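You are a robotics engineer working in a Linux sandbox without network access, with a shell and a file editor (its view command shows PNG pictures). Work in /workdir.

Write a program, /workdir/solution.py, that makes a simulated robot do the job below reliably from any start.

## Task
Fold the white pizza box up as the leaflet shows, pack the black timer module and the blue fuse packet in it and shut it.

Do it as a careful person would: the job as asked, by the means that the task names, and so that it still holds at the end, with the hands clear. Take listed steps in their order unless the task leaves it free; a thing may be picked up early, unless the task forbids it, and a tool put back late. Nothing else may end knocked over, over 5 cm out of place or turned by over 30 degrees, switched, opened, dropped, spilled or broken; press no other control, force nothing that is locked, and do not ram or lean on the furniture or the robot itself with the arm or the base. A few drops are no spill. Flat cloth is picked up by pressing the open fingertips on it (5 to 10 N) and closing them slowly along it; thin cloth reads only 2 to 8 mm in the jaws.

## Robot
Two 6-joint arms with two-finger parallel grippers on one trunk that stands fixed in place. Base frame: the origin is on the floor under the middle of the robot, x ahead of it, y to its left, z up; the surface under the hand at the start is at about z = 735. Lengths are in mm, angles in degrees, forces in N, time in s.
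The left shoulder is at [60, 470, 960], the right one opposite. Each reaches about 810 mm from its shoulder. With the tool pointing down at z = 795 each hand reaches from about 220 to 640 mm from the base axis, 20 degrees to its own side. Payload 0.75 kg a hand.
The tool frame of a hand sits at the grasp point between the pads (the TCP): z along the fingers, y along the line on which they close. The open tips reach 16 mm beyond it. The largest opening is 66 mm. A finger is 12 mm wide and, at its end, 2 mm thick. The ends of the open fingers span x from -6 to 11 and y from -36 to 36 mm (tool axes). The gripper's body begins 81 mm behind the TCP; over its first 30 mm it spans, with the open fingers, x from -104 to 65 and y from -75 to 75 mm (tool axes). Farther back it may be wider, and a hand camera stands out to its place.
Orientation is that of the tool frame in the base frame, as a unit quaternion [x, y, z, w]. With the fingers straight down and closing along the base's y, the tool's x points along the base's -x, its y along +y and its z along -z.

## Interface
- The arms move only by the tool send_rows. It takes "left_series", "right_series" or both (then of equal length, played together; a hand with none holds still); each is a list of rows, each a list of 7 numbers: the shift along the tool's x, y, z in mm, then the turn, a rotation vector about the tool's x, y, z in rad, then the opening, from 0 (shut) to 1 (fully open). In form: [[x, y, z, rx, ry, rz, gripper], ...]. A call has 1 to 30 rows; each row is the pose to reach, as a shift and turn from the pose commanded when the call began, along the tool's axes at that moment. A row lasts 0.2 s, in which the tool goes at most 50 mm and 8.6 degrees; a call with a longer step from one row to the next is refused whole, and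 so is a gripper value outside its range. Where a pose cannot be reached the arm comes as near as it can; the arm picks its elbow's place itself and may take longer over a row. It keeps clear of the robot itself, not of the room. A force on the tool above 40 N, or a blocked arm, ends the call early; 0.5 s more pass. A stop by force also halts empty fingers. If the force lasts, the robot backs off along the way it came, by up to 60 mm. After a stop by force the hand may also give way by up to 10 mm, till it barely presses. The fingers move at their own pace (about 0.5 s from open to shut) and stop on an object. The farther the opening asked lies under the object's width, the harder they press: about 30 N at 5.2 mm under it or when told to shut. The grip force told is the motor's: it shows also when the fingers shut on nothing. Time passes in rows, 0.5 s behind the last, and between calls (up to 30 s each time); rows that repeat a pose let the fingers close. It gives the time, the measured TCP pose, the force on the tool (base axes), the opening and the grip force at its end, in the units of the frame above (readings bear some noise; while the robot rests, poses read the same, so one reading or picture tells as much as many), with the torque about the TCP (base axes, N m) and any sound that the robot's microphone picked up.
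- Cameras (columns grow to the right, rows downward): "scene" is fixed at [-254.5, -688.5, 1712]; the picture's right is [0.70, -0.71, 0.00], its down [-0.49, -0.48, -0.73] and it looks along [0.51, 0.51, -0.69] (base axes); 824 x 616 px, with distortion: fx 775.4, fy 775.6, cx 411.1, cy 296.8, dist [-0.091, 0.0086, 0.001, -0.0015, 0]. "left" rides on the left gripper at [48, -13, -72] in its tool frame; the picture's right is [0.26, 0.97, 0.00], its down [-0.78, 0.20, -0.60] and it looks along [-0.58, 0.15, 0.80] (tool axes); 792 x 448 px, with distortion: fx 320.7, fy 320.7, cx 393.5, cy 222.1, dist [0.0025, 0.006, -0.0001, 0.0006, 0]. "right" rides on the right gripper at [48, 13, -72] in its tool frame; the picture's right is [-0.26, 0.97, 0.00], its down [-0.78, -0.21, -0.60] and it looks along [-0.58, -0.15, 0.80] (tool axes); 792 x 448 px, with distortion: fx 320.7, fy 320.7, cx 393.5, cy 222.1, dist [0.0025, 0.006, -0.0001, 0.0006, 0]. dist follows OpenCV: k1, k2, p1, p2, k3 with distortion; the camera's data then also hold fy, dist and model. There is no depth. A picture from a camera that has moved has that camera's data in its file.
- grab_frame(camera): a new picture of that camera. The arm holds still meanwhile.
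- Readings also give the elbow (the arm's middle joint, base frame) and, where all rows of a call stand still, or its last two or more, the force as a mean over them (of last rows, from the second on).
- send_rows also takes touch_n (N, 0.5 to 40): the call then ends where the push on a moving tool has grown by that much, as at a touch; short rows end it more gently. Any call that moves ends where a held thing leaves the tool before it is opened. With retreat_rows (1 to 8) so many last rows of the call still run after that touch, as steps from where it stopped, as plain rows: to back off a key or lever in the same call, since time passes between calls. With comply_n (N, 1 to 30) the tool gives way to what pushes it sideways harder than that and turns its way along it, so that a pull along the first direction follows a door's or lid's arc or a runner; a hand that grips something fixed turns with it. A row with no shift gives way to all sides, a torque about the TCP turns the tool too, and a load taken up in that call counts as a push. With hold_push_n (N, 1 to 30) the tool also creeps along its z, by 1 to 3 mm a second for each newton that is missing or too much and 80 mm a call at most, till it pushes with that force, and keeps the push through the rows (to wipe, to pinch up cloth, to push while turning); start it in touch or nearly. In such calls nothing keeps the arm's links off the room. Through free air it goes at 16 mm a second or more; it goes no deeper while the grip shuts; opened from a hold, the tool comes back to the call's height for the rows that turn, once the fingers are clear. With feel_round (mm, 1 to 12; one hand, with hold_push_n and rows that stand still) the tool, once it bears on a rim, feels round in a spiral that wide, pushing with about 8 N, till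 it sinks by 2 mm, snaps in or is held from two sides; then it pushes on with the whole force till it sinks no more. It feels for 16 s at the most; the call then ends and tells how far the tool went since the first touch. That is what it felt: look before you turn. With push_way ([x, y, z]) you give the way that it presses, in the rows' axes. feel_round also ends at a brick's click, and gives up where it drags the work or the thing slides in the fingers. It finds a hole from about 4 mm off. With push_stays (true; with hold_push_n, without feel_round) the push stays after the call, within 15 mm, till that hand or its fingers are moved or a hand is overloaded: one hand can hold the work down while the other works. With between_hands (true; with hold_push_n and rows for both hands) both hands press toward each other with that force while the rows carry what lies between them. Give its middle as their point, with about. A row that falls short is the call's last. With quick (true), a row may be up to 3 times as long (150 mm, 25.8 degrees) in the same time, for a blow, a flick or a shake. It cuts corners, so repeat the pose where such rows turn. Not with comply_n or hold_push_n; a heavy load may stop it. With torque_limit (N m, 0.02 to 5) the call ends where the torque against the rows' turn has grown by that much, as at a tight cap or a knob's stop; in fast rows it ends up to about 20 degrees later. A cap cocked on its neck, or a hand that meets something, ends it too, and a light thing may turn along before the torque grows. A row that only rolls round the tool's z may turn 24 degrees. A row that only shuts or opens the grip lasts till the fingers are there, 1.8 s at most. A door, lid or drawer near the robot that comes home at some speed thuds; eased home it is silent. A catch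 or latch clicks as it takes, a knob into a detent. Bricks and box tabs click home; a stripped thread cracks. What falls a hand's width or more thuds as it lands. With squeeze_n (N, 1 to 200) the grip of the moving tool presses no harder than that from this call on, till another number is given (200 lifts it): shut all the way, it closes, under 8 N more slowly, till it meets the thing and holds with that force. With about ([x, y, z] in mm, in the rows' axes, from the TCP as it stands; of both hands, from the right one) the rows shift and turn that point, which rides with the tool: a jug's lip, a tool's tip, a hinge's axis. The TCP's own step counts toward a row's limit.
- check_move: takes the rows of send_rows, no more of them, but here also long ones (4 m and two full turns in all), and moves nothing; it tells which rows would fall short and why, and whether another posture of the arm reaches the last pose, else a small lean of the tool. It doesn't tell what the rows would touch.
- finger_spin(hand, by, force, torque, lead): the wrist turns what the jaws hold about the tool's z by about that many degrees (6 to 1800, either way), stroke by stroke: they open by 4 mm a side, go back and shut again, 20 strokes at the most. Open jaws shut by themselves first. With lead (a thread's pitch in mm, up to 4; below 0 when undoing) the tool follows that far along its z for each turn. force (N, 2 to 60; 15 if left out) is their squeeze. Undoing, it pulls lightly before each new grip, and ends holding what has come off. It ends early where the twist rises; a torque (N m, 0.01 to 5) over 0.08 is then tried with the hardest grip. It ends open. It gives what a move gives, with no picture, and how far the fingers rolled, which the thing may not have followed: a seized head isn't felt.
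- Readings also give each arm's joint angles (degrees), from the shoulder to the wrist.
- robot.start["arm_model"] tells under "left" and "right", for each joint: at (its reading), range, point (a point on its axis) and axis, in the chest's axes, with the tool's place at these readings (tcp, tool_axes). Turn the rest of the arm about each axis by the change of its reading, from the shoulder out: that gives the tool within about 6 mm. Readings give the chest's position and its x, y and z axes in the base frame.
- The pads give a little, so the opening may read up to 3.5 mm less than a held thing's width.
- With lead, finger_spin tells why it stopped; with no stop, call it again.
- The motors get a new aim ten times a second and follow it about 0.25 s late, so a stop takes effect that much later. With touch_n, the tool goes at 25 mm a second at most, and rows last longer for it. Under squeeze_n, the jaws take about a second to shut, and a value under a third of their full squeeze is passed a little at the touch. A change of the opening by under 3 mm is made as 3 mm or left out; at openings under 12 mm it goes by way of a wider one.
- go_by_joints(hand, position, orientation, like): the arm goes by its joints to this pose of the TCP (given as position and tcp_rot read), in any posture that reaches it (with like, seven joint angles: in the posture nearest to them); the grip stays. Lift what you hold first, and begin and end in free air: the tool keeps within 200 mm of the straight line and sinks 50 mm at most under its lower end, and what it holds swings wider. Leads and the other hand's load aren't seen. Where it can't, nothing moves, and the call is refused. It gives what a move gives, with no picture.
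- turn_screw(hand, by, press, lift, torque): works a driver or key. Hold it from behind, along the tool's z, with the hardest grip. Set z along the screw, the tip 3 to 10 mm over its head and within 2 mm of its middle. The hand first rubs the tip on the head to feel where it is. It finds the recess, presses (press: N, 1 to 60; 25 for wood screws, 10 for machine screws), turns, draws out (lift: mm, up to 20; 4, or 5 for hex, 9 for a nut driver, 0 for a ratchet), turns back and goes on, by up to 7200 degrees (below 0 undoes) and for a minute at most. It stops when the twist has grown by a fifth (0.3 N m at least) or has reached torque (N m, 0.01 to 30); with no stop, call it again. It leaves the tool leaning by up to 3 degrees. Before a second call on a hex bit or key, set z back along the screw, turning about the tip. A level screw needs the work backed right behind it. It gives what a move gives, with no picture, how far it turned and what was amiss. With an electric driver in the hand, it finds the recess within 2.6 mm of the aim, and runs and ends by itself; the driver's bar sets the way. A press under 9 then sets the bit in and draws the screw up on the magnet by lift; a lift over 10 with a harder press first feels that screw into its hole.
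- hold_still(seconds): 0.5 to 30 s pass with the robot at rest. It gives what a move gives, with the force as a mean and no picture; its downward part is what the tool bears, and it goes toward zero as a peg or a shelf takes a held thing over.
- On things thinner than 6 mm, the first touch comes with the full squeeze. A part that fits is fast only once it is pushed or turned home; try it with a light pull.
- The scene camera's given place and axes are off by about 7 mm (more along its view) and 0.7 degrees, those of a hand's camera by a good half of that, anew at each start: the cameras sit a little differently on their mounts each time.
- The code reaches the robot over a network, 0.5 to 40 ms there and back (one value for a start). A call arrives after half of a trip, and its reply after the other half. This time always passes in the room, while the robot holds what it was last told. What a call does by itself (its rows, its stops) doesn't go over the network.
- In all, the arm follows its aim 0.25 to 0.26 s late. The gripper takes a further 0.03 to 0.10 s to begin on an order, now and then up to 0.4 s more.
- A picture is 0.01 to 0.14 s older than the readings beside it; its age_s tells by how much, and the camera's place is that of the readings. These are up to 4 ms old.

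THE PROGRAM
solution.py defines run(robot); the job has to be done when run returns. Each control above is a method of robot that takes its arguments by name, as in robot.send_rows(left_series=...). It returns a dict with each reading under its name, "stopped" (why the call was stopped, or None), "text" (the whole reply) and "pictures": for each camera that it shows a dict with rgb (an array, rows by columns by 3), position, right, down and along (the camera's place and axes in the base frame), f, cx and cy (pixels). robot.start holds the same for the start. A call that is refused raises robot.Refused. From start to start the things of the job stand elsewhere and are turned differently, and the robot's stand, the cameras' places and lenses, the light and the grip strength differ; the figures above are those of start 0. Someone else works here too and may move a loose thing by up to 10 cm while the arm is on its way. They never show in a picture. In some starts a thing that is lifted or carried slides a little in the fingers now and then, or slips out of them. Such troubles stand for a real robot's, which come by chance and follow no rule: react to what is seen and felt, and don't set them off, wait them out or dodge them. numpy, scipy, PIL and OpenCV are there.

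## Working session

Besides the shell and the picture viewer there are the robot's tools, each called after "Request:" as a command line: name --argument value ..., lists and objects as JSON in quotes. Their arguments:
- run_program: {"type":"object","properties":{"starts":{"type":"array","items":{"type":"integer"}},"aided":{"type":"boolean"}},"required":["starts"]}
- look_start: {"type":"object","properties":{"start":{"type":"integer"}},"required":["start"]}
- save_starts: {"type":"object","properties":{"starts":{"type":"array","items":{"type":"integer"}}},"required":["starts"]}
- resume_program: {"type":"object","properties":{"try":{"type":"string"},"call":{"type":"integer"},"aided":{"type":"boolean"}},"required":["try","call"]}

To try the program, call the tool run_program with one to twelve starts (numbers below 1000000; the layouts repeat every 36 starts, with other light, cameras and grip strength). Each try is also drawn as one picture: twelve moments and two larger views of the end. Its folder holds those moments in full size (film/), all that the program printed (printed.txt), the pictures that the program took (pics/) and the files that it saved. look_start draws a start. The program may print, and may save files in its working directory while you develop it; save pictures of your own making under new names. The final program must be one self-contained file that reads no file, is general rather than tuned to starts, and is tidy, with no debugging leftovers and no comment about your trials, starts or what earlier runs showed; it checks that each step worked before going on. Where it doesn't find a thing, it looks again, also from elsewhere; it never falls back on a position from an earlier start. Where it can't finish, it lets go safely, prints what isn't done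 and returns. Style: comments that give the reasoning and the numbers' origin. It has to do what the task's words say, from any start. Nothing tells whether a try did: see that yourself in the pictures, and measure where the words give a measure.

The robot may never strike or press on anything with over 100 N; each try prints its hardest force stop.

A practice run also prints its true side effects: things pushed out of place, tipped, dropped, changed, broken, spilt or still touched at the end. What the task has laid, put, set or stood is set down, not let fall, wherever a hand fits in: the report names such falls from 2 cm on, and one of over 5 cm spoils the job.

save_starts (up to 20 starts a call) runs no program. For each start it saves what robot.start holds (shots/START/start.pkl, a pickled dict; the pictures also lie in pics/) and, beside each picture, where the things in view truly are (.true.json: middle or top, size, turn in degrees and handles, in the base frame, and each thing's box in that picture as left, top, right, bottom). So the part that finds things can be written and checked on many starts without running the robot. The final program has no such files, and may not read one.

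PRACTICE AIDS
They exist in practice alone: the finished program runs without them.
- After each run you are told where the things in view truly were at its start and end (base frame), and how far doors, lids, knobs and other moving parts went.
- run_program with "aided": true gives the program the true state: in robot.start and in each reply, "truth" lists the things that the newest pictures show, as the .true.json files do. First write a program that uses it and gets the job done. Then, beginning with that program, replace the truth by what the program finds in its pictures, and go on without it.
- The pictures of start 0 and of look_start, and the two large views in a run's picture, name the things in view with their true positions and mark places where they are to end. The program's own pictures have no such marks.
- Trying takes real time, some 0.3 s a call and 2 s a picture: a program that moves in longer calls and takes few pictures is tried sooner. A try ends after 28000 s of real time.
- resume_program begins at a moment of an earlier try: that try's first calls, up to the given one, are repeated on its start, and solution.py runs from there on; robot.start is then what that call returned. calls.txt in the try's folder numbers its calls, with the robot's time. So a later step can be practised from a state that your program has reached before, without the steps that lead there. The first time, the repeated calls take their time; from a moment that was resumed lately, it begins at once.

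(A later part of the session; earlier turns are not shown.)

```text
truly, at the end (base frame, mm): white pizza box middle [342.0, -4.0, 736.0], turned 160.0 degrees; white pizza box inside top [341.0, -6.0, 738.0], turned 160.0 degrees; white pizza box wall top middle [361.0, 51.0, 780.0], turned to 90.0 degrees (shut 90.0, open 0.0); white pizza box back wall middle [321.0, -63.0, 758.0], turned to 87.4 degrees (shut 90.0, open 0.0); white pizza box lid middle [339.0, -11.0, 777.0], turned to 95.5 degrees (shut 90.0, open 0.0); white pizza box right back ear middle [259.0, -36.0, 758.0], turned to 90.6 degrees (shut 90.0, open 0.0); white pizza box front wall middle [363.0, 54.0, 758.0], turned to 89.3 degrees (shut 90.0, open 0.0); white pizza box inner wall middle [360.0, 47.0, 758.0], turned to 89.1 degrees (shut 90.0, open 0.0); white pizza box right lid wing middle [260.0, 19.0, 761.0], turned to 96.3 degrees (shut 90.0, open 0.0); white pizza box right side middle [256.0, 26.0, 758.0], turned to 89.8 degrees (shut 90.0, open 0.0); white pizza box lid flap middle [359.0, 43.0, 756.0], turned to 84.0 degrees (shut 90.0, open 0.0); white pizza box left lid wing middle [419.0, -38.0, 761.0], turned to 100.3 degrees (shut 90.0, open 0.0); white pizza box left side middle [428.0, -35.0, 758.0], turned to 89.7 degrees (shut 90.0, open 0.0); small goods board middle [431.0, -287.0, 739.0], turned 161.0 degrees
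truly, parts that move: white pizza box left front ear turns from 90 (shut) to 0 (open) degrees: -0 at the start, -29.7 to 146.4 on the way, 89.5 at the end; white pizza box left side turns from 90 (shut) to 0 (open) degrees: 0 at the start, 0 to 147 on the way, 89.7 at the end; white pizza box front wall turns from 90 (shut) to 0 (open) degrees: -0 at the start, -0 to 90.9 on the way, 89.3 at the end; white pizza box wall top turns from 90 (shut) to 0 (open) degrees: -0 at the start, -0 to 90.1 on the way, 90 at the end; white pizza box inner wall turns from 90 (shut) to 0 (open) degrees: 0 at the start, 0 to 109.9 on the way, 89.1 at the end; white pizza box left back ear turns from 90 (shut) to 0 (open) degrees: 0 at the start, -29.6 to 153.1 on the way, 90.4 at the end; white pizza box right front ear turns from 90 (shut) to 0 (open) degrees: -0 at the start, -11.8 to 147.2 on the way, 89.5 at the end; white pizza box back wall turns from 90 (shut) to 0 (open) degrees: -0 at the start, -1.1 to 90.8 on the way, 87.4 at the end
Next: lift side-
Next: lift side-
Next: lift side+
Next: fold side-
Next: fold side+
Next: ear front ear+
Next: ear front ear-
Next: ear back ear-
Next: ear back ear+
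Next: tip front
Next: roll front
Next: tip flap
Next: fold flap
Next: tip wing-
Next: tip wing+
Next: fold wing+
Next: fold wing-
Next: raise back
Next: pack timer module
Next: pack fuse packet
Next: shut lid
The box is folded, packed and shut.

start 297: the program ran to its end; ended at 1254 s after 529 calls; force stops 0; side effects: none; picture: runs/073_start297/film.png
truly, at the start (base frame, mm): white pizza box middle [462.0, 38.0, 736.0], turned -18.0 degrees; black timer module middle [396.0, -249.0, 752.0], turned -18.0 degrees; white pizza box inside top [462.0, 39.0, 738.0], turned -18.0 degrees; blue fuse packet middle [371.0, -325.0, 752.0], turned -18.0 degrees; white pizza box left side middle [354.0, 73.0, 736.0], turned to 0.0 degrees (shut 90.0, open 0.0); white pizza box left front ear middle [328.0, -8.0, 736.0], turned to -0.0 degrees (shut 90.0, open 0.0); white pizza box front wall middle [436.0, -41.0, 736.0], turned to -0.0 degrees (shut 90.0, open 0.0); white pizza box left back ear middle [380.0, 151.0, 736.0], turned to 0.0 degrees (shut 90.0, open 0.0); white pizza box wall top middle [428.0, -65.0, 736.0], turned to -0.0 degrees (shut 90.0, open 0.0); white pizza box inner wall middle [420.0, -88.0, 736.0], turned to 0.0 degrees (shut 90.0, open 0.0); white pizza box back wall middle [488.0, 117.0, 736.0], turned to -0.0 degrees (shut 90.0, open 0.0); small goods board middle [382.0, -292.0, 739.0], turned -18.0 degrees; white pizza box left lid wing middle [416.0, 226.0, 736.0], turned to 0.0 degrees (shut 90.0, open 0.0); white pizza box right side middle [569.0, 2.0, 736.0], turned to 0.0 degrees (shut 90.0, open 0.0); white pizza box lid middle [512.0, 191.0, 736.0], turned to -0.0 degrees (shut 90.0, open 0.0); white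 pizza box right front ear middle [542.0, -79.0, 736.0], turned to -0.0 degrees (shut 90.0, open 0.0)
truly, at the end (base frame, mm): white pizza box middle [365.0, -40.0, 736.0], turned -2.0 degrees; white pizza box inside top [365.0, -38.0, 738.0], turned -2.0 degrees; white pizza box wall top middle [363.0, -98.0, 780.0], turned to 80.8 degrees (shut 90.0, open 0.0); white pizza box inner wall middle [364.0, -95.0, 759.0], turned to 98.1 degrees (shut 90.0, open 0.0); white pizza box front wall middle [363.0, -102.0, 758.0], turned to 89.4 degrees (shut 90.0, open 0.0); white pizza box lid flap middle [364.0, -90.0, 756.0], turned to 83.5 degrees (shut 90.0, open 0.0); white pizza box lid middle [365.0, -33.0, 776.0], turned to 96.0 degrees (shut 90.0, open 0.0); white pizza box left lid wing middle [279.0, -32.0, 760.0], turned to 94.4 degrees (shut 90.0, open 0.0); white pizza box left side middle [274.0, -37.0, 758.0], turned to 90.9 degrees (shut 90.0, open 0.0); white pizza box left back ear middle [300.0, 20.0, 758.0], turned to 89.4 degrees (shut 90.0, open 0.0); white pizza box back wall middle [367.0, 23.0, 758.0], turned to 87.3 degrees (shut 90.0, open 0.0); white pizza box right side middle [457.0, -42.0, 758.0], turned to 89.8 degrees (shut 90.0, open 0.0); small goods board middle [382.0, -292.0, 739.0], turned -18.0 degrees
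truly, parts that move: white pizza box left side turns from 90 (shut) to 0 (open) degrees: 0 at the start, 0 to 138.6 on the way, 90.9 at the end; white pizza box left front ear turns from 90 (shut) to 0 (open) degrees: -0 at the start, -9.8 to 146.2 on the way, 89.6 at the end; white pizza box front wall turns from 90 (shut) to 0 (open) degrees: -0 at the start, -0.1 to 91.8 on the way, 89.4 at the end; white pizza box left back ear turns from 90 (shut) to 0 (open) degrees: 0 at the start, -9.8 to 152.4 on the way, 89.4 at the end; white pizza box wall top turns from 90 (shut) to 0 (open) degrees: -0 at the start, -0 to 81 on the way, 80.8 at the end; white pizza box inner wall turns from 90 (shut) to 0 (open) degrees: 0 at the start, 0 to 119.7 on the way, 98.1 at the end; white pizza box back wall turns from 90 (shut) to 0 (open) degrees: -0 at the start, -1.8 to 90.6 on the way, 87.3 at the end; white pizza box left lid wing turns from 90 (shut) to 0 (open) degrees: 0 at the start, -0.1 to 161.6 on the way, 94.4 at the end
Next: lift side-
Next: lift side+
Next: fold side-
Next: fold side+
Next: ear front ear+
Next: ear front ear-
Next: ear back ear-
Next: ear back ear+
Next: tip front
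Next: roll front
Next: tip flap
Next: fold flap
Next: tip wing-
Next: tip wing+
Next: fold wing+
Next: fold wing-
Next: raise back
Next: pack timer module
Next: pack fuse packet
Next: shut lid
That went wrong: the box was not seen
The box is folded, packed and shut.

start 300: the program ran to its end; ended at 1430 s after 620 calls; force stops 0; side effects: none; picture: runs/073_start300/film.png
truly, at the start (base frame, mm): white pizza box middle [469.0, 44.0, 736.0], turned -21.0 degrees; black timer module middle [424.0, -291.0, 752.0], turned 136.0 degrees; white pizza box inside top [470.0, 45.0, 738.0], turned -21.0 degrees; blue fuse packet middle [480.0, -234.0, 752.0], turned 136.0 degrees; white pizza box left side middle [363.0, 84.0, 736.0], turned to 0.0 degrees (shut 90.0, open 0.0); white pizza box left back ear middle [392.0, 161.0, 736.0], turned to 0.0 degrees (shut 90.0, open 0.0); white pizza box left front ear middle [333.0, 4.0, 736.0], turned to -0.0 degrees (shut 90.0, open 0.0); white pizza box back wall middle [498.0, 122.0, 736.0], turned to -0.0 degrees (shut 90.0, open 0.0); white pizza box front wall middle [440.0, -34.0, 736.0], turned to -0.0 degrees (shut 90.0, open 0.0); white pizza box left lid wing middle [431.0, 233.0, 736.0], turned to 0.0 degrees (shut 90.0, open 0.0); white pizza box wall top middle [431.0, -58.0, 736.0], turned to -0.0 degrees (shut 90.0, open 0.0); white pizza box inner wall middle [422.0, -80.0, 736.0], turned to 0.0 degrees (shut 90.0, open 0.0); white pizza box lid middle [526.0, 195.0, 736.0], turned to -0.0 degrees (shut 90.0, open 0.0); small goods board middle [456.0, -259.0, 739.0], turned 136.0 degrees; white pizza box right side middle [575.0, 4.0, 736.0], turned to 0.0 degrees (shut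 90.0, open 0.0); white pizza box right back ear middle [604.0, 81.0, 736.0], turned to 0.0 degrees (shut 90.0, open 0.0)
truly, at the end (base frame, mm): white pizza box middle [398.0, 24.0, 736.0], turned 162.0 degrees; white pizza box inside top [398.0, 23.0, 738.0], turned 162.0 degrees; white pizza box wall top middle [416.0, 80.0, 780.0], turned to 90.6 degrees (shut 90.0, open 0.0); white pizza box back wall middle [379.0, -35.0, 758.0], turned to 87.4 degrees (shut 90.0, open 0.0); white pizza box lid middle [396.0, 18.0, 776.0], turned to 95.8 degrees (shut 90.0, open 0.0); white pizza box front wall middle [417.0, 83.0, 758.0], turned to 89.3 degrees (shut 90.0, open 0.0); white pizza box inner wall middle [415.0, 76.0, 758.0], turned to 88.4 degrees (shut 90.0, open 0.0); white pizza box right lid wing middle [315.0, 46.0, 761.0], turned to 95.3 degrees (shut 90.0, open 0.0); white pizza box lid flap middle [413.0, 72.0, 756.0], turned to 83.7 degrees (shut 90.0, open 0.0); white pizza box right side middle [311.0, 52.0, 758.0], turned to 89.7 degrees (shut 90.0, open 0.0); white pizza box right back ear middle [316.0, -11.0, 758.0], turned to 89.5 degrees (shut 90.0, open 0.0); white pizza box left front ear middle [477.0, 60.0, 758.0], turned to 89.5 degrees (shut 90.0, open 0.0); white pizza box left lid wing middle [477.0, -6.0, 761.0], turned to 99.8 degrees (shut 90.0, open 0.0); white pizza box left side middle [485.0, -4.0, 758.0], turned to 89.7 degrees (shut 90.0, open 0.0); small goods board middle [456.0, -259.0, 739.0], turned 136.0 degrees
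truly, parts that move: white pizza box left side turns from 90 (shut) to 0 (open) degrees: 0 at the start, 0 to 138.7 on the way, 89.7 at the end; white pizza box left back ear turns from 90 (shut) to 0 (open) degrees: 0 at the start, -9.3 to 152.7 on the way, 89.6 at the end; white pizza box left front ear turns from 90 (shut) to 0 (open) degrees: -0 at the start, -9.3 to 146.7 on the way, 89.5 at the end; white pizza box back wall turns from 90 (shut) to 0 (open) degrees: -0 at the start, -2.1 to 90.6 on the way, 87.4 at the end; white pizza box front wall turns from 90 (shut) to 0 (open) degrees: -0 at the start, -1.9 to 91.2 on the way, 89.3 at the end; white pizza box left lid wing turns from 90 (shut) to 0 (open) degrees: 0 at the start, 0 to 169 on the way, 99.8 at the end; white pizza box wall top turns from 90 (shut) to 0 (open) degrees: -0 at the start, -0.1 to 96.6 on the way, 90.6 at the end; white pizza box inner wall turns from 90 (shut) to 0 (open) degrees: 0 at the start, 0 to 109.9 on the way, 88.4 at the end
Next: lift side-
Next: lift side-
Next: lift side+
Next: fold side-
Next: fold side+
Next: ear front ear+
Next: ear front ear-
Next: ear back ear-
Next: ear back ear+
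Next: tip front
Next: roll front
Next: roll front
Next: tip flap
Next: fold flap
Next: tip wing-
Next: tip wing+
Next: fold wing+
Next: fold wing-
Next: raise back
Next: pack timer module
Next: pack fuse packet
Next: shut lid
The box is folded, packed and shut.

start 303: the program ran to its end; ended at 1310 s after 570 calls; force stops 0; side effects: none; picture: runs/073_start303/film.png
truly, at the start (base frame, mm): white pizza box middle [442.0, 26.0, 736.0], turned -2.0 degrees; black timer module middle [535.0, -235.0, 752.0], turned -88.0 degrees; white pizza box inside top [442.0, 28.0, 738.0], turned -2.0 degrees; blue fuse packet middle [455.0, -238.0, 752.0], turned -88.0 degrees; small goods board middle [490.0, -236.0, 739.0], turned -88.0 degrees; white pizza box left back ear middle [333.0, 114.0, 736.0], turned to 0.0 degrees (shut 90.0, open 0.0); white pizza box left side middle [329.0, 31.0, 736.0], turned to 0.0 degrees (shut 90.0, open 0.0); white pizza box left lid wing middle [346.0, 195.0, 736.0], turned to 0.0 degrees (shut 90.0, open 0.0); white pizza box back wall middle [445.0, 110.0, 736.0], turned to -0.0 degrees (shut 90.0, open 0.0); white pizza box inner wall middle [436.0, -106.0, 736.0], turned to 0.0 degrees (shut 90.0, open 0.0); white pizza box lid middle [449.0, 188.0, 736.0], turned to -0.0 degrees (shut 90.0, open 0.0); white pizza box wall top middle [437.0, -82.0, 736.0], turned to -0.0 degrees (shut 90.0, open 0.0); white pizza box left front ear middle [325.0, -54.0, 736.0], turned to -0.0 degrees (shut 90.0, open 0.0); white pizza box front wall middle [438.0, -57.0, 736.0], turned to -0.0 degrees (shut 90.0, open 0.0); white pizza box lid flap middle [452.0, 261.0, 736.0], turned to 0.0 degrees (shut 90.0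, open 0.0); white pizza box right back ear middle [558.0, 104.0, 736.0], turned to 0.0 degrees (shut 90.0, open 0.0)
truly, at the end (base frame, mm): white pizza box inside top [378.0, -41.0, 738.0], turned 18.0 degrees; white pizza box wall top middle [397.0, -98.0, 780.0], turned to 85.6 degrees (shut 90.0, open 0.0); white pizza box lid middle [377.0, -37.0, 776.0], turned to 95.2 degrees (shut 90.0, open 0.0); white pizza box inner wall middle [396.0, -95.0, 759.0], turned to 93.4 degrees (shut 90.0, open 0.0); white pizza box front wall middle [398.0, -101.0, 758.0], turned to 89.3 degrees (shut 90.0, open 0.0); white pizza box lid flap middle [395.0, -91.0, 756.0], turned to 84.5 degrees (shut 90.0, open 0.0); white pizza box left lid wing middle [296.0, -65.0, 760.0], turned to 93.1 degrees (shut 90.0, open 0.0); white pizza box left side middle [292.0, -71.0, 758.0], turned to 91.1 degrees (shut 90.0, open 0.0); white pizza box back wall middle [359.0, 17.0, 758.0], turned to 88.1 degrees (shut 90.0, open 0.0); white pizza box right lid wing middle [458.0, -11.0, 760.0], turned to 96.5 degrees (shut 90.0, open 0.0); white pizza box right side middle [466.0, -14.0, 758.0], turned to 89.6 degrees (shut 90.0, open 0.0); small goods board middle [490.0, -236.0, 739.0], turned -88.0 degrees; yellow towel middle [609.0, -437.0, 759.0], its own corners [[627.0, -353.0, 738.0], [683.0, -443.0, 740.0], [641.0, -587.0, 748.0], [632.0, -372.0, 775.0]], 24% lying open
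truly, parts that move: white pizza box left back ear turns from 90 (shut) to 0 (open) degrees: 0 at the start, -20.4 to 152.6 on the way, 90.1 at the end; white pizza box left side turns from 90 (shut) to 0 (open) degrees: 0 at the start, 0 to 143.3 on the way, 91.1 at the end; white pizza box left lid wing turns from 90 (shut) to 0 (open) degrees: 0 at the start, 0 to 159.1 on the way, 93.1 at the end; white pizza box back wall turns from 90 (shut) to 0 (open) degrees: -0 at the start, -3 to 90.6 on the way, 88.1 at the end; white pizza box inner wall turns from 90 (shut) to 0 (open) degrees: 0 at the start, 0 to 110.4 on the way, 93.4 at the end; white pizza box lid turns from 90 (shut) to 0 (open) degrees: -0 at the start, -0.1 to 95.2 on the way, 95.2 at the end; white pizza box wall top turns from 90 (shut) to 0 (open) degrees: -0 at the start, -0 to 85.7 on the way, 85.6 at the end; white pizza box left front ear turns from 90 (shut) to 0 (open) degrees: -0 at the start, -20.5 to 146.4 on the way, 89.6 at the end
Next: lift side-
Next: lift side+
Next: fold side-
Next: fold side+
Next: ear front ear+
Next: ear front ear-
Next: ear back ear-
Next: ear back ear+
Next: tip front
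Next: roll front
Next: tip flap
Next: fold flap
Next: tip wing-
Next: tip wing+
Next: fold wing+
Next: fold wing-
Next: fold wing-
Next: raise back
Next: pack timer module
Next: pack fuse packet
Next: shut lid
The box is folded, packed and shut.

start 306: the program ran to its end; ended at 1317 s after 570 calls; force stops 0; side effects: none; picture: runs/073_start306/film.png
truly, at the start (base frame, mm): white pizza box middle [337.0, 38.0, 736.0], turned -23.0 degrees; black timer module middle [378.0, -262.0, 752.0], turned -33.0 degrees; white pizza box inside top [338.0, 40.0, 738.0], turned -23.0 degrees; blue fuse packet middle [334.0, -329.0, 752.0], turned -33.0 degrees; white pizza box left side middle [233.0, 82.0, 736.0], turned to 0.0 degrees (shut 90.0, open 0.0); small goods board middle [353.0, -299.0, 739.0], turned -33.0 degrees; white pizza box front wall middle [305.0, -39.0, 736.0], turned to -0.0 degrees (shut 90.0, open 0.0); white pizza box left front ear middle [200.0, 3.0, 736.0], turned to -0.0 degrees (shut 90.0, open 0.0); white pizza box wall top middle [296.0, -62.0, 736.0], turned to -0.0 degrees (shut 90.0, open 0.0); white pizza box back wall middle [369.0, 115.0, 736.0], turned to -0.0 degrees (shut 90.0, open 0.0); white pizza box left back ear middle [265.0, 158.0, 736.0], turned to 0.0 degrees (shut 90.0, open 0.0); white pizza box inner wall middle [286.0, -84.0, 736.0], turned to 0.0 degrees (shut 90.0, open 0.0); white pizza box right side middle [442.0, -6.0, 736.0], turned to 0.0 degrees (shut 90.0, open 0.0); white pizza box right front ear middle [409.0, -84.0, 736.0], turned to -0.0 degrees (shut 90.0, open 0.0); white pizza box lid middle [399.0, 187.0, 736.0], turned to -0.0 degrees (shut 90.0, open 0.0);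 white pizza box left lid wing middle [306.0, 229.0, 736.0], turned to 0.0 degrees (shut 90.0, open 0.0)
truly, at the end (base frame, mm): white pizza box middle [325.0, -75.0, 736.0], turned 0.0 degrees; white pizza box inside top [325.0, -74.0, 738.0], turned 0.0 degrees; white pizza box wall top middle [325.0, -134.0, 780.0], turned to 81.4 degrees (shut 90.0, open 0.0); white pizza box left front ear middle [261.0, -134.0, 758.0], turned to 89.5 degrees (shut 90.0, open 0.0); white pizza box left lid wing middle [241.0, -70.0, 760.0], turned to 99.0 degrees (shut 90.0, open 0.0); white pizza box left side middle [234.0, -75.0, 758.0], turned to 89.7 degrees (shut 90.0, open 0.0); white pizza box lid middle [325.0, -69.0, 776.0], turned to 95.9 degrees (shut 90.0, open 0.0); white pizza box inner wall middle [325.0, -130.0, 759.0], turned to 97.5 degrees (shut 90.0, open 0.0); white pizza box front wall middle [325.0, -137.0, 758.0], turned to 89.4 degrees (shut 90.0, open 0.0); white pizza box lid flap middle [325.0, -126.0, 756.0], turned to 83.6 degrees (shut 90.0, open 0.0); white pizza box left back ear middle [259.0, -17.0, 758.0], turned to 89.4 degrees (shut 90.0, open 0.0); white pizza box back wall middle [326.0, -13.0, 758.0], turned to 87.4 degrees (shut 90.0, open 0.0); white pizza box right side middle [417.0, -76.0, 758.0], turned to 89.7 degrees (shut 90.0, open 0.0); small goods board middle [353.0, -299.0, 739.0], turned -33.0 degrees
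truly, parts that move: white pizza box left side turns from 90 (shut) to 0 (open) degrees: 0 at the start, 0 to 139.4 on the way, 89.7 at the end; white pizza box front wall turns from 90 (shut) to 0 (open) degrees: -0 at the start, -0.3 to 91.5 on the way, 89.4 at the end; white pizza box left front ear turns from 90 (shut) to 0 (open) degrees: -0 at the start, -11.1 to 146.1 on the way, 89.5 at the end; white pizza box wall top turns from 90 (shut) to 0 (open) degrees: -0 at the start, -0.1 to 81.5 on the way, 81.4 at the end; white pizza box back wall turns from 90 (shut) to 0 (open) degrees: -0 at the start, -5.2 to 90.6 on the way, 87.4 at the end; white pizza box left back ear turns from 90 (shut) to 0 (open) degrees: 0 at the start, -11.1 to 153.4 on the way, 89.4 at the end; white pizza box inner wall turns from 90 (shut) to 0 (open) degrees: 0 at the start, 0 to 120.4 on the way, 97.5 at the end; white pizza box right side turns from 90 (shut) to 0 (open) degrees: 0 at the start, 0 to 143 on the way, 89.7 at the end
Next: lift side-
Next: lift side+
Next: fold side-
Next: fold side+
Next: ear front ear+
Next: ear front ear-
Next: ear back ear-
Next: ear back ear+
Next: tip front
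Next: roll front
Next: tip flap
Next: fold flap
Next: tip wing-
Next: tip wing+
Next: fold wing+
Next: fold wing-
Next: raise back
Next: pack timer module
Next: pack fuse packet
Next: shut lid
The box is folded, packed and shut.

start 309: the program ran to its end; ended at 1327 s after 581 calls; force stops 0; side effects: none; picture: runs/073_start309/film.png
truly, at the start (base frame, mm): white pizza box middle [441.0, 102.0, 736.0], turned 33.0 degrees; black timer module middle [383.0, -293.0, 752.0], turned 153.0 degrees; white pizza box inside top [440.0, 103.0, 738.0], turned 33.0 degrees; blue fuse packet middle [420.0, -222.0, 752.0], turned 153.0 degrees; small goods board middle [404.0, -253.0, 739.0], turned 153.0 degrees; white pizza box left back ear middle [301.0, 109.0, 736.0], turned to 0.0 degrees (shut 90.0, open 0.0); white pizza box left side middle [346.0, 39.0, 736.0], turned to 0.0 degrees (shut 90.0, open 0.0); white pizza box left lid wing middle [265.0, 182.0, 736.0], turned to 0.0 degrees (shut 90.0, open 0.0); white pizza box back wall middle [395.0, 171.0, 736.0], turned to -0.0 degrees (shut 90.0, open 0.0); white pizza box left front ear middle [393.0, -32.0, 736.0], turned to -0.0 degrees (shut 90.0, open 0.0); white pizza box lid middle [353.0, 236.0, 736.0], turned to -0.0 degrees (shut 90.0, open 0.0); white pizza box front wall middle [487.0, 32.0, 736.0], turned to -0.0 degrees (shut 90.0, open 0.0); white pizza box lid flap middle [312.0, 298.0, 736.0], turned to 0.0 degrees (shut 90.0, open 0.0); white pizza box inner wall middle [514.0, -9.0, 736.0], turned to 0.0 degrees (shut 90.0, open 0.0); white pizza box wall top middle [500.0, 11.0, 736.0], turned to -0.0 degrees (shut 90.0, open 0.0); white pizza box right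 back ear middle [490.0, 232.0, 736.0], turned to 0.0 degrees (shut 90.0, open 0.0)
truly, at the end (base frame, mm): white pizza box inside top [387.0, -37.0, 738.0], turned 0.0 degrees; white pizza box wall top middle [387.0, -97.0, 780.0], turned to 80.6 degrees (shut 90.0, open 0.0); white pizza box inner wall middle [387.0, -93.0, 759.0], turned to 98.4 degrees (shut 90.0, open 0.0); white pizza box front wall middle [387.0, -100.0, 758.0], turned to 89.4 degrees (shut 90.0, open 0.0); white pizza box lid flap middle [387.0, -89.0, 756.0], turned to 83.5 degrees (shut 90.0, open 0.0); white pizza box lid middle [387.0, -32.0, 776.0], turned to 96.0 degrees (shut 90.0, open 0.0); white pizza box left lid wing middle [301.0, -33.0, 760.0], turned to 93.7 degrees (shut 90.0, open 0.0); white pizza box left side middle [296.0, -38.0, 758.0], turned to 90.6 degrees (shut 90.0, open 0.0); white pizza box right lid wing middle [472.0, -34.0, 760.0], turned to 96.8 degrees (shut 90.0, open 0.0); white pizza box right side middle [479.0, -39.0, 758.0], turned to 89.7 degrees (shut 90.0, open 0.0); small goods board middle [404.0, -253.0, 739.0], turned 153.0 degrees; white pizza box back wall middle [388.0, 24.0, 758.0], turned to 87.3 degrees (shut 90.0, open 0.0); yellow towel middle [609.0, -387.0, 759.0], its own corners [[627.0, -303.0, 738.0], [683.0, -393.0, 740.0], [641.0, -537.0, 748.0], [632.0, -322.0, 775.0]], 24% lying open; box leaflet middle [750.0, 147.0, 868.0], turned -94.0 degrees
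truly, parts that move: white pizza box left back ear turns from 90 (shut) to 0 (open) degrees: 0 at the start, -9.5 to 153.3 on the way, 89.4 at the end; white pizza box left side turns from 90 (shut) to 0 (open) degrees: 0 at the start, -0.1 to 138.5 on the way, 90.6 at the end; white pizza box left lid wing turns from 90 (shut) to 0 (open) degrees: 0 at the start, 0 to 161.8 on the way, 93.7 at the end; white pizza box back wall turns from 90 (shut) to 0 (open) degrees: -0 at the start, -2.3 to 90.6 on the way, 87.3 at the end; white pizza box left front ear turns from 90 (shut) to 0 (open) degrees: -0 at the start, -9.6 to 145.9 on the way, 89.6 at the end; white pizza box lid turns from 90 (shut) to 0 (open) degrees: -0 at the start, -0.2 to 96 on the way, 96 at the end; white pizza box front wall turns from 90 (shut) to 0 (open) degrees: -0 at the start, -0.1 to 92.1 on the way, 89.4 at the end; white pizza box lid flap turns from 90 (shut) to 0 (open) degrees: 0 at the start, 0 to 98.6 on the way, 83.5 at the end
Next: lift side-
Next: lift side+
Next: fold side-
Next: fold side+
Next: ear front ear+
Next: ear front ear-
Next: ear back ear-
Next: ear back ear+
Next: tip front
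Next: roll front
Next: tip flap
Next: fold flap
Next: tip wing-
Next: tip wing+
Next: fold wing+
Next: fold wing-
Next: raise back
Next: pack timer module
That went wrong: the timer module is no longer where it was
Next: pack timer module
Next: pack fuse packet
Next: shut lid
The box is folded, packed and shut.

start 312: the program ran to its end; ended at 1239 s after 542 calls; force stops 0; side effects: none; picture: runs/073_start312/film.png
truly, at the start (base frame, mm): white pizza box middle [410.0, 40.0, 736.0], turned -12.0 degrees; black timer module middle [401.0, -249.0, 752.0], turned -50.0 degrees; white pizza box inside top [411.0, 42.0, 738.0], turned -12.0 degrees; blue fuse packet middle [340.0, -301.0, 752.0], turned -50.0 degrees; white pizza box left back ear middle [316.0, 144.0, 736.0], turned to 0.0 degrees (shut 90.0, open 0.0); white pizza box left side middle [300.0, 63.0, 736.0], turned to 0.0 degrees (shut 90.0, open 0.0); small goods board middle [367.0, -278.0, 739.0], turned -50.0 degrees; white pizza box back wall middle [427.0, 122.0, 736.0], turned to -0.0 degrees (shut 90.0, open 0.0); white pizza box left lid wing middle [343.0, 221.0, 736.0], turned to 0.0 degrees (shut 90.0, open 0.0); white pizza box left front ear middle [283.0, -21.0, 736.0], turned to -0.0 degrees (shut 90.0, open 0.0); white pizza box lid middle [443.0, 198.0, 736.0], turned to -0.0 degrees (shut 90.0, open 0.0); white pizza box front wall middle [394.0, -41.0, 736.0], turned to -0.0 degrees (shut 90.0, open 0.0); white pizza box wall top middle [389.0, -66.0, 736.0], turned to -0.0 degrees (shut 90.0, open 0.0); white pizza box inner wall middle [384.0, -90.0, 736.0], turned to 0.0 degrees (shut 90.0, open 0.0); white pizza box right back ear middle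 [538.0, 99.0, 736.0], turned to 0.0 degrees (shut 90.0, open 0.0); white pizza box right side middle [521.0, 18.0, 736.0], turned to 0.0 degrees (shut 90.0, open 0.0)
truly, at the end (base frame, mm): white pizza box inside top [353.0, -35.0, 738.0], turned -10.0 degrees; white pizza box wall top middle [343.0, -94.0, 780.0], turned to 80.9 degrees (shut 90.0, open 0.0); white pizza box front wall middle [342.0, -98.0, 758.0], turned to 89.4 degrees (shut 90.0, open 0.0); white pizza box inner wall middle [343.0, -91.0, 759.0], turned to 98.0 degrees (shut 90.0, open 0.0); white pizza box lid flap middle [344.0, -86.0, 756.0], turned to 83.9 degrees (shut 90.0, open 0.0); white pizza box lid middle [354.0, -30.0, 776.0], turned to 95.7 degrees (shut 90.0, open 0.0); white pizza box left lid wing middle [270.0, -17.0, 760.0], turned to 97.3 degrees (shut 90.0, open 0.0); white pizza box left side middle [263.0, -21.0, 758.0], turned to 89.7 degrees (shut 90.0, open 0.0); white pizza box right lid wing middle [437.0, -46.0, 760.0], turned to 97.9 degrees (shut 90.0, open 0.0); white pizza box right side middle [443.0, -53.0, 758.0], turned to 89.7 degrees (shut 90.0, open 0.0); white pizza box back wall middle [364.0, 25.0, 758.0], turned to 87.7 degrees (shut 90.0, open 0.0); small goods board middle [367.0, -278.0, 739.0], turned -50.0 degrees
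truly, parts that move: white pizza box left back ear turns from 90 (shut) to 0 (open) degrees: 0 at the start, -17.5 to 152.4 on the way, 89.5 at the end; white pizza box left side turns from 90 (shut) to 0 (open) degrees: 0 at the start, 0 to 142.2 on the way, 89.7 at the end; white pizza box back wall turns from 90 (shut) to 0 (open) degrees: -0 at the start, -2 to 90.6 on the way, 87.7 at the end; white pizza box left lid wing turns from 90 (shut) to 0 (open) degrees: 0 at the start, 0 to 164.5 on the way, 97.3 at the end; white pizza box left front ear turns from 90 (shut) to 0 (open) degrees: -0 at the start, -17.6 to 145.8 on the way, 89.5 at the end; white pizza box lid turns from 90 (shut) to 0 (open) degrees: -0 at the start, -0.1 to 95.7 on the way, 95.7 at the end; white pizza box front wall turns from 90 (shut) to 0 (open) degrees: -0 at the start, -0.1 to 91.7 on the way, 89.4 at the end; white pizza box wall top turns from 90 (shut) to 0 (open) degrees: -0 at the start, -0 to 81.1 on the way, 80.9 at the end
Next: lift side-
Next: lift side+
Next: fold side-
Next: fold side+
Next: ear front ear+
Next: ear front ear-
Next: ear back ear-
Next: ear back ear+
Next: tip front
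Next: roll front
Next: tip flap
Next: fold flap
Next: tip wing-
Next: tip wing+
Next: fold wing+
Next: fold wing-
Next: raise back
Next: pack timer module
Next: pack fuse packet
Next: shut lid
The box is folded, packed and shut.

start 315: the program ran to its end; ended at 1250 s after 543 calls; force stops 0; side effects: none; picture: runs/073_start315/film.png
truly, at the start (base frame, mm): white pizza box middle [411.0, 18.0, 736.0], turned 1.0 degrees; black timer module middle [358.0, -266.0, 752.0], turned -113.0 degrees; white pizza box inside top [411.0, 20.0, 738.0], turned 1.0 degrees; blue fuse packet middle [285.0, -234.0, 752.0], turned -113.0 degrees; small goods board middle [317.0, -248.0, 739.0], turned -113.0 degrees; white pizza box inner wall middle [414.0, -114.0, 736.0], turned to 0.0 degrees (shut 90.0, open 0.0); white pizza box left side middle [298.0, 15.0, 736.0], turned to 0.0 degrees (shut 90.0, open 0.0); white pizza box wall top middle [414.0, -90.0, 736.0], turned to -0.0 degrees (shut 90.0, open 0.0); white pizza box left back ear middle [296.0, 98.0, 736.0], turned to 0.0 degrees (shut 90.0, open 0.0); white pizza box left front ear middle [300.0, -70.0, 736.0], turned to -0.0 degrees (shut 90.0, open 0.0); white pizza box front wall middle [413.0, -65.0, 736.0], turned to -0.0 degrees (shut 90.0, open 0.0); white pizza box back wall middle [409.0, 101.0, 736.0], turned to -0.0 degrees (shut 90.0, open 0.0); yellow towel middle [559.0, -437.0, 759.0], its own corners [[577.0, -353.0, 738.0], [633.0, -443.0, 740.0], [591.0, -587.0, 748.0], [582.0, -372.0, 775.0]], 24% lying open; white pizza box left lid wing middle [304.0, 180.0, 736.0], turned to 0.0 degrees (shut 90.0, open 0.0); white pizza box lid middle [407.0, 179.0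, 736.0], turned to -0.0 degrees (shut 90.0, open 0.0); white pizza box right front ear middle [526.0, -65.0, 736.0], turned to -0.0 degrees (shut 90.0, open 0.0)
truly, at the end (base frame, mm): white pizza box middle [322.0, -60.0, 736.0], turned -1.0 degrees; white pizza box inside top [322.0, -58.0, 738.0], turned -1.0 degrees; white pizza box wall top middle [321.0, -119.0, 780.0], turned to 85.8 degrees (shut 90.0, open 0.0); white pizza box lid middle [322.0, -53.0, 777.0], turned to 95.6 degrees (shut 90.0, open 0.0); white pizza box left lid wing middle [235.0, -54.0, 761.0], turned to 90.8 degrees (shut 90.0, open 0.0); white pizza box left side middle [231.0, -59.0, 758.0], turned to 91.6 degrees (shut 90.0, open 0.0); white pizza box inner wall middle [321.0, -115.0, 759.0], turned to 93.2 degrees (shut 90.0, open 0.0); white pizza box front wall middle [321.0, -122.0, 758.0], turned to 89.3 degrees (shut 90.0, open 0.0); white pizza box lid flap middle [321.0, -110.0, 757.0], turned to 83.9 degrees (shut 90.0, open 0.0); white pizza box back wall middle [323.0, 3.0, 758.0], turned to 87.3 degrees (shut 90.0, open 0.0); small goods board middle [317.0, -248.0, 739.0], turned -113.0 degrees; white pizza box right side middle [413.0, -61.0, 758.0], turned to 89.8 degrees (shut 90.0, open 0.0)
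truly, parts that move: white pizza box inner wall turns from 90 (shut) to 0 (open) degrees: 0 at the start, 0 to 105.4 on the way, 93.2 at the end; white pizza box left side turns from 90 (shut) to 0 (open) degrees: 0 at the start, 0 to 140.3 on the way, 91.6 at the end; white pizza box wall top turns from 90 (shut) to 0 (open) degrees: -0 at the start, -0.1 to 85.9 on the way, 85.8 at the end; white pizza box left back ear turns from 90 (shut) to 0 (open) degrees: 0 at the start, -12.6 to 152.8 on the way, 89.4 at the end; white pizza box left front ear turns from 90 (shut) to 0 (open) degrees: -0 at the start, -12.7 to 146.1 on the way, 89.6 at the end; white pizza box front wall turns from 90 (shut) to 0 (open) degrees: -0 at the start, -0.1 to 91.8 on the way, 89.3 at the end; white pizza box back wall turns from 90 (shut) to 0 (open) degrees: -0 at the start, -1.1 to 90.6 on the way, 87.3 at the end; white pizza box left lid wing turns from 90 (shut) to 0 (open) degrees: 0 at the start, 0 to 156.9 on the way, 90.8 at the end
Next: lift side-
Next: lift side+
Next: fold side-
Next: fold side+
Next: ear front ear+
Next: ear front ear-
Next: ear back ear-
Next: ear back ear+
Next: tip front
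Next: roll front
Next: tip flap
Next: fold flap
Next: tip wing-
Next: tip wing+
Next: fold wing+
Next: fold wing-
Next: raise back
Next: pack timer module
Next: pack fuse packet
Next: shut lid
The box is folded, packed and shut.

start 318: the program ran to its end; ended at 1458 s after 651 calls; force stops 0; side effects: none; picture: runs/073_start318/film.png
truly, at the start (base frame, mm): white pizza box middle [446.0, -4.0, 736.0], turned 38.0 degrees; black timer module middle [353.0, -299.0, 752.0], turned 153.0 degrees; white pizza box inside top [445.0, -2.0, 738.0], turned 38.0 degrees; blue fuse packet middle [390.0, -228.0, 752.0], turned 153.0 degrees; small goods board middle [374.0, -259.0, 739.0], turned 153.0 degrees; white pizza box back wall middle [396.0, 62.0, 736.0], turned to -0.0 degrees (shut 90.0, open 0.0); white pizza box lid middle [348.0, 124.0, 736.0], turned to -0.0 degrees (shut 90.0, open 0.0); white pizza box left back ear middle [307.0, -7.0, 736.0], turned to 0.0 degrees (shut 90.0, open 0.0); white pizza box left lid wing middle [265.0, 64.0, 736.0], turned to 0.0 degrees (shut 90.0, open 0.0); white pizza box left side middle [357.0, -73.0, 736.0], turned to 0.0 degrees (shut 90.0, open 0.0); white pizza box lid flap middle [303.0, 183.0, 736.0], turned to -0.0 degrees (shut 90.0, open 0.0); white pizza box right back ear middle [486.0, 131.0, 736.0], turned to 0.0 degrees (shut 90.0, open 0.0); white pizza box right lid wing middle [428.0, 189.0, 736.0], turned to 0.0 degrees (shut 90.0, open 0.0); yellow towel middle [609.0, -437.0, 759.0], its own corners [[627.0, -353.0, 738.0], [683.0, -443.0, 740.0], [641.0, -587.0, 748.0], [632.0, -372.0, 775.0]], 24% lying open; white pizza box left front ear middle [409.0, -140.0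, 736.0], turned to -0.0 degrees (shut 90.0, open 0.0); white pizza box right side middle [536.0, 65.0, 736.0], turned to 0.0 degrees (shut 90.0, open 0.0)
truly, at the end (base frame, mm): white pizza box middle [354.0, -59.0, 736.0], turned -11.0 degrees; white pizza box inside top [354.0, -58.0, 738.0], turned -11.0 degrees; white pizza box wall top middle [343.0, -117.0, 780.0], turned to 82.2 degrees (shut 90.0, open 0.0); white pizza box lid middle [355.0, -52.0, 776.0], turned to 95.9 degrees (shut 90.0, open 0.0); white pizza box inner wall middle [343.0, -113.0, 759.0], turned to 96.8 degrees (shut 90.0, open 0.0); white pizza box front wall middle [342.0, -120.0, 758.0], turned to 89.4 degrees (shut 90.0, open 0.0); white pizza box lid flap middle [344.0, -108.0, 756.0], turned to 83.6 degrees (shut 90.0, open 0.0); white pizza box left lid wing middle [271.0, -38.0, 760.0], turned to 94.8 degrees (shut 90.0, open 0.0); white pizza box left side middle [264.0, -42.0, 758.0], turned to 89.7 degrees (shut 90.0, open 0.0); white pizza box left back ear middle [299.0, 11.0, 758.0], turned to 89.6 degrees (shut 90.0, open 0.0); white pizza box right lid wing middle [438.0, -70.0, 761.0], turned to 99.9 degrees (shut 90.0, open 0.0); white pizza box back wall middle [366.0, 2.0, 758.0], turned to 87.4 degrees (shut 90.0, open 0.0); white pizza box right side middle [444.0, -77.0, 758.0], turned to 89.7 degrees (shut 90.0, open 0.0); small goods board middle [374.0, -259.0, 739.0], turned 153.0 degrees
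truly, parts that move: white pizza box back wall turns from 90 (shut) to 0 (open) degrees: -0 at the start, -1.4 to 90.6 on the way, 87.4 at the end; white pizza box lid turns from 90 (shut) to 0 (open) degrees: -0 at the start, -0.6 to 95.9 on the way, 95.9 at the end; white pizza box left back ear turns from 90 (shut) to 0 (open) degrees: 0 at the start, -9.4 to 153 on the way, 89.6 at the end; white pizza box left lid wing turns from 90 (shut) to 0 (open) degrees: 0 at the start, 0 to 160.1 on the way, 94.8 at the end; white pizza box left side turns from 90 (shut) to 0 (open) degrees: 0 at the start, -0.1 to 138.5 on the way, 89.7 at the end; white pizza box lid flap turns from 90 (shut) to 0 (open) degrees: -0 at the start, -0 to 100.9 on the way, 83.6 at the end; white pizza box right back ear turns from 90 (shut) to 0 (open) degrees: 0 at the start, -11.9 to 152.6 on the way, 89.9 at the end; white pizza box right lid wing turns from 90 (shut) to 0 (open) degrees: 0 at the start, -0.1 to 168.6 on the way, 99.9 at the end
Next: lift side-
Next: lift side-
Next: lift side+
Next: fold side-
Next: fold side+
Next: ear front ear+
Next: ear front ear-
Next: ear back ear-
Next: ear back ear+
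Next: tip front
Next: roll front
Next: tip flap
Next: fold flap
Next: tip wing-
Next: tip wing+
Next: fold wing+
Next: fold wing+
Next: fold wing-
Next: ear back ear+
Next: raise back
Next: pack timer module
Next: pack fuse packet
Next: shut lid
The box is folded, packed and shut.

start 321: the program ran to its end; ended at 1158 s after 494 calls; force stops 0; side effects: none; picture: runs/073_start321/film.png
truly, at the start (base frame, mm): white pizza box middle [401.0, 39.0, 736.0], turned -3.0 degrees; black timer module middle [427.0, -329.0, 752.0], turned -172.0 degrees; white pizza box inside top [401.0, 41.0, 738.0], turned -3.0 degrees; blue fuse packet middle [416.0, -250.0, 752.0], turned -172.0 degrees; white pizza box left back ear middle [293.0, 128.0, 736.0], turned to 0.0 degrees (shut 90.0, open 0.0); white pizza box left side middle [288.0, 46.0, 736.0], turned to 0.0 degrees (shut 90.0, open 0.0); white pizza box back wall middle [405.0, 122.0, 736.0], turned to -0.0 degrees (shut 90.0, open 0.0); white pizza box left lid wing middle [308.0, 209.0, 736.0], turned to 0.0 degrees (shut 90.0, open 0.0); white pizza box lid middle [410.0, 200.0, 736.0], turned to -0.0 degrees (shut 90.0, open 0.0); white pizza box left front ear middle [283.0, -39.0, 736.0], turned to -0.0 degrees (shut 90.0, open 0.0); white pizza box front wall middle [396.0, -44.0, 736.0], turned to -0.0 degrees (shut 90.0, open 0.0); white pizza box wall top middle [394.0, -69.0, 736.0], turned to -0.0 degrees (shut 90.0, open 0.0); small goods board middle [421.0, -284.0, 739.0], turned -172.0 degrees; white pizza box right back ear middle [518.0, 115.0, 736.0], turned to 0.0 degrees (shut 90.0, open 0.0); white pizza box right side middle [514.0, 32.0, 736.0], turned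 to 0.0 degrees (shut 90.0, open 0.0); white pizza box inner wall middle [393.0, -93.0, 736.0], turned to 0.0 degrees (shut 90.0, open 0.0)
truly, at the end (base frame, mm): white pizza box middle [403.0, -40.0, 736.0], turned 27.0 degrees; white pizza box inside top [403.0, -38.0, 738.0], turned 27.0 degrees; white pizza box wall top middle [430.0, -92.0, 780.0], turned to 81.2 degrees (shut 90.0, open 0.0); white pizza box left front ear middle [373.0, -121.0, 758.0], turned to 89.5 degrees (shut 90.0, open 0.0); white pizza box left lid wing middle [324.0, -75.0, 762.0], turned to 91.4 degrees (shut 90.0, open 0.0); white pizza box left side middle [322.0, -82.0, 758.0], turned to 89.8 degrees (shut 90.0, open 0.0); white pizza box lid middle [400.0, -34.0, 778.0], turned to 94.6 degrees (shut 90.0, open 0.0); white pizza box inner wall middle [429.0, -88.0, 759.0], turned to 97.7 degrees (shut 90.0, open 0.0); white pizza box lid flap middle [427.0, -84.0, 759.0], turned to 85.0 degrees (shut 90.0, open 0.0); white pizza box front wall middle [432.0, -95.0, 758.0], turned to 89.4 degrees (shut 90.0, open 0.0); white pizza box left back ear middle [317.0, -19.0, 758.0], turned to 89.5 degrees (shut 90.0, open 0.0); white pizza box back wall middle [375.0, 16.0, 758.0], turned to 87.2 degrees (shut 90.0, open 0.0); white pizza box right front ear middle [488.0, -62.0, 758.0], turned to 89.5 degrees (shut 90.0, open 0.0); white pizza box right lid wing middle [477.0, 4.0, 762.0], turned to 94.5 degrees (shut 90.0, open 0.0); white pizza box right side middle [485.0, 2.0, 758.0], turned to 89.8 degrees (shut 90.0, open 0.0); small goods board middle [421.0, -284.0, 739.0], turned -172.0 degrees
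truly, parts that move: white pizza box left back ear turns from 90 (shut) to 0 (open) degrees: 0 at the start, -11.2 to 152.9 on the way, 89.5 at the end; white pizza box left side turns from 90 (shut) to 0 (open) degrees: 0 at the start, 0 to 139.5 on the way, 89.8 at the end; white pizza box back wall turns from 90 (shut) to 0 (open) degrees: -0 at the start, -1.8 to 90.6 on the way, 87.2 at the end; white pizza box left lid wing turns from 90 (shut) to 0 (open) degrees: 0 at the start, 0 to 157.3 on the way, 91.4 at the end; white pizza box lid turns from 90 (shut) to 0 (open) degrees: -0 at the start, -0.4 to 94.6 on the way, 94.6 at the end; white pizza box left front ear turns from 90 (shut) to 0 (open) degrees: -0 at the start, -11.3 to 146.1 on the way, 89.5 at the end; white pizza box front wall turns from 90 (shut) to 0 (open) degrees: -0 at the start, -0.1 to 92.1 on the way, 89.4 at the end; white pizza box wall top turns from 90 (shut) to 0 (open) degrees: -0 at the start, -0 to 81.5 on the way, 81.2 at the end
Next: lift side-
Next: lift side+
Next: fold side-
Next: fold side+
Next: ear front ear+
Next: ear front ear-
Next: ear back ear-
Next: ear back ear+
Next: tip front
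Next: roll front
Next: tip flap
Next: fold flap
Next: tip wing-
Next: tip wing+
Next: fold wing+
Next: fold wing-
Next: raise back
Next: pack timer module
Next: pack fuse packet
Next: shut lid
The box is folded, packed and shut.
```

```bash
cd /workdir && cat tmp/t80.py && python3 tmp/t80.py 073 "{288:(320,-79),291:(347,-56),294:(342,-4),297:(365,-40),300:(398,24),303:(378,-41),306:(325,-75),309:(387,-37),312:(353,-35),315:(322,-60),318:(354,-59),321:(403,-40)}" && echo ok
```

```text
import sys,glob,json,cv2,numpy as np
# last look before the lid was closed, and the last look of all, for each try of a run
def crop(p,c):
    j=json.load(open(p[:-3]+'json'));im=cv2.imread(p);d=np.array(c)-j['position'];z=d@j['along']
    x,y=j['f']*(d@j['right'])/z+j['cx'],j['f']*(d@j['down'])/z+j['cy'];k=200/(j['f']*290/z)
    return cv2.warpAffine(im,np.array([[k,0,100-k*x],[0,k,100-k*y]]),(200,200))
C=eval(sys.argv[2]);rows=[]
for s,c in C.items():
    P=sorted(glob.glob(f'runs/{sys.argv[1]}_start{s}/pics/*.png'),key=lambda p:int(p.split('/')[-1].split('_')[0]))
    r=np.hstack([crop(P[i],[*c,760]) for i in(-8,-7,-2,-1)]);cv2.putText(r,str(s),(4,18),0,.6,(0,0,255),2);rows.append(r)
if len(rows)%2: rows.append(rows[0]*0)
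cv2.imwrite('tmp/o.png',np.vstack([np.hstack(rows[i:i+2]) for i in range(0,len(rows),2)]))
ok
```

View /workdir/tmp/o.png

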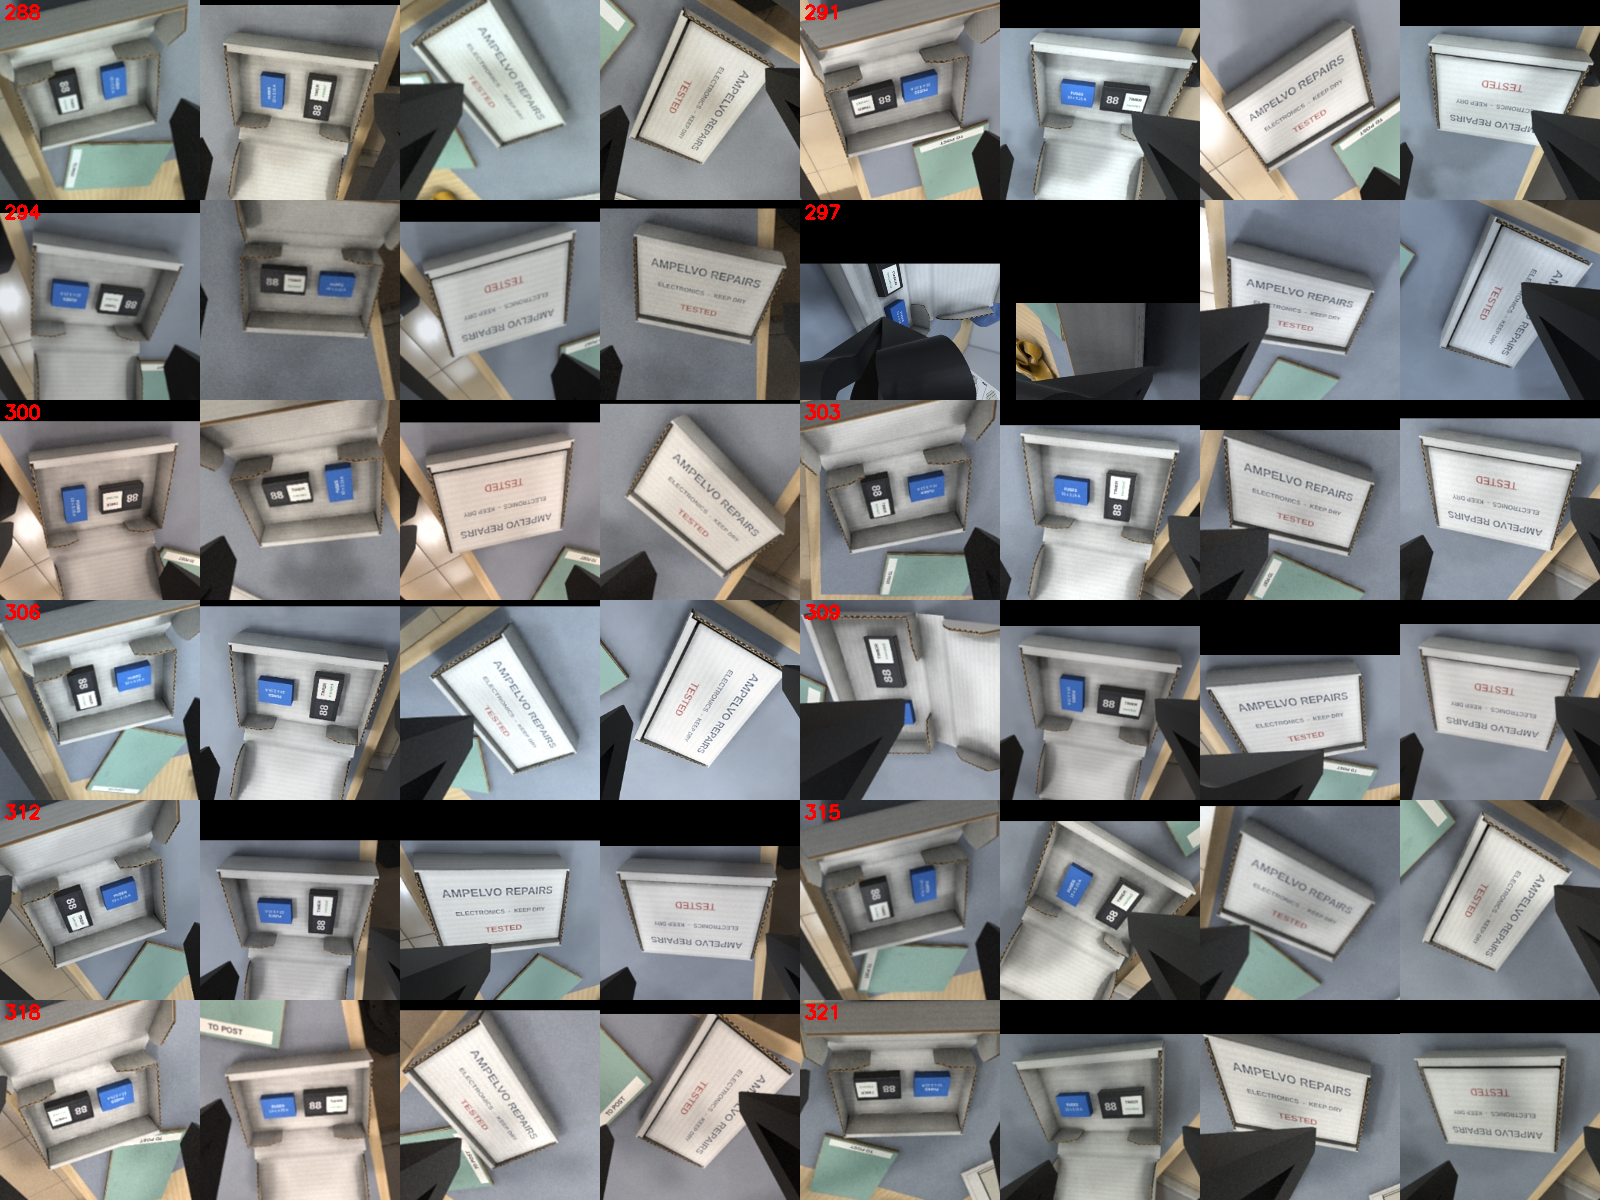

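```bash
cd /workdir && cp -r src src_073
```

```text
(no output)
```

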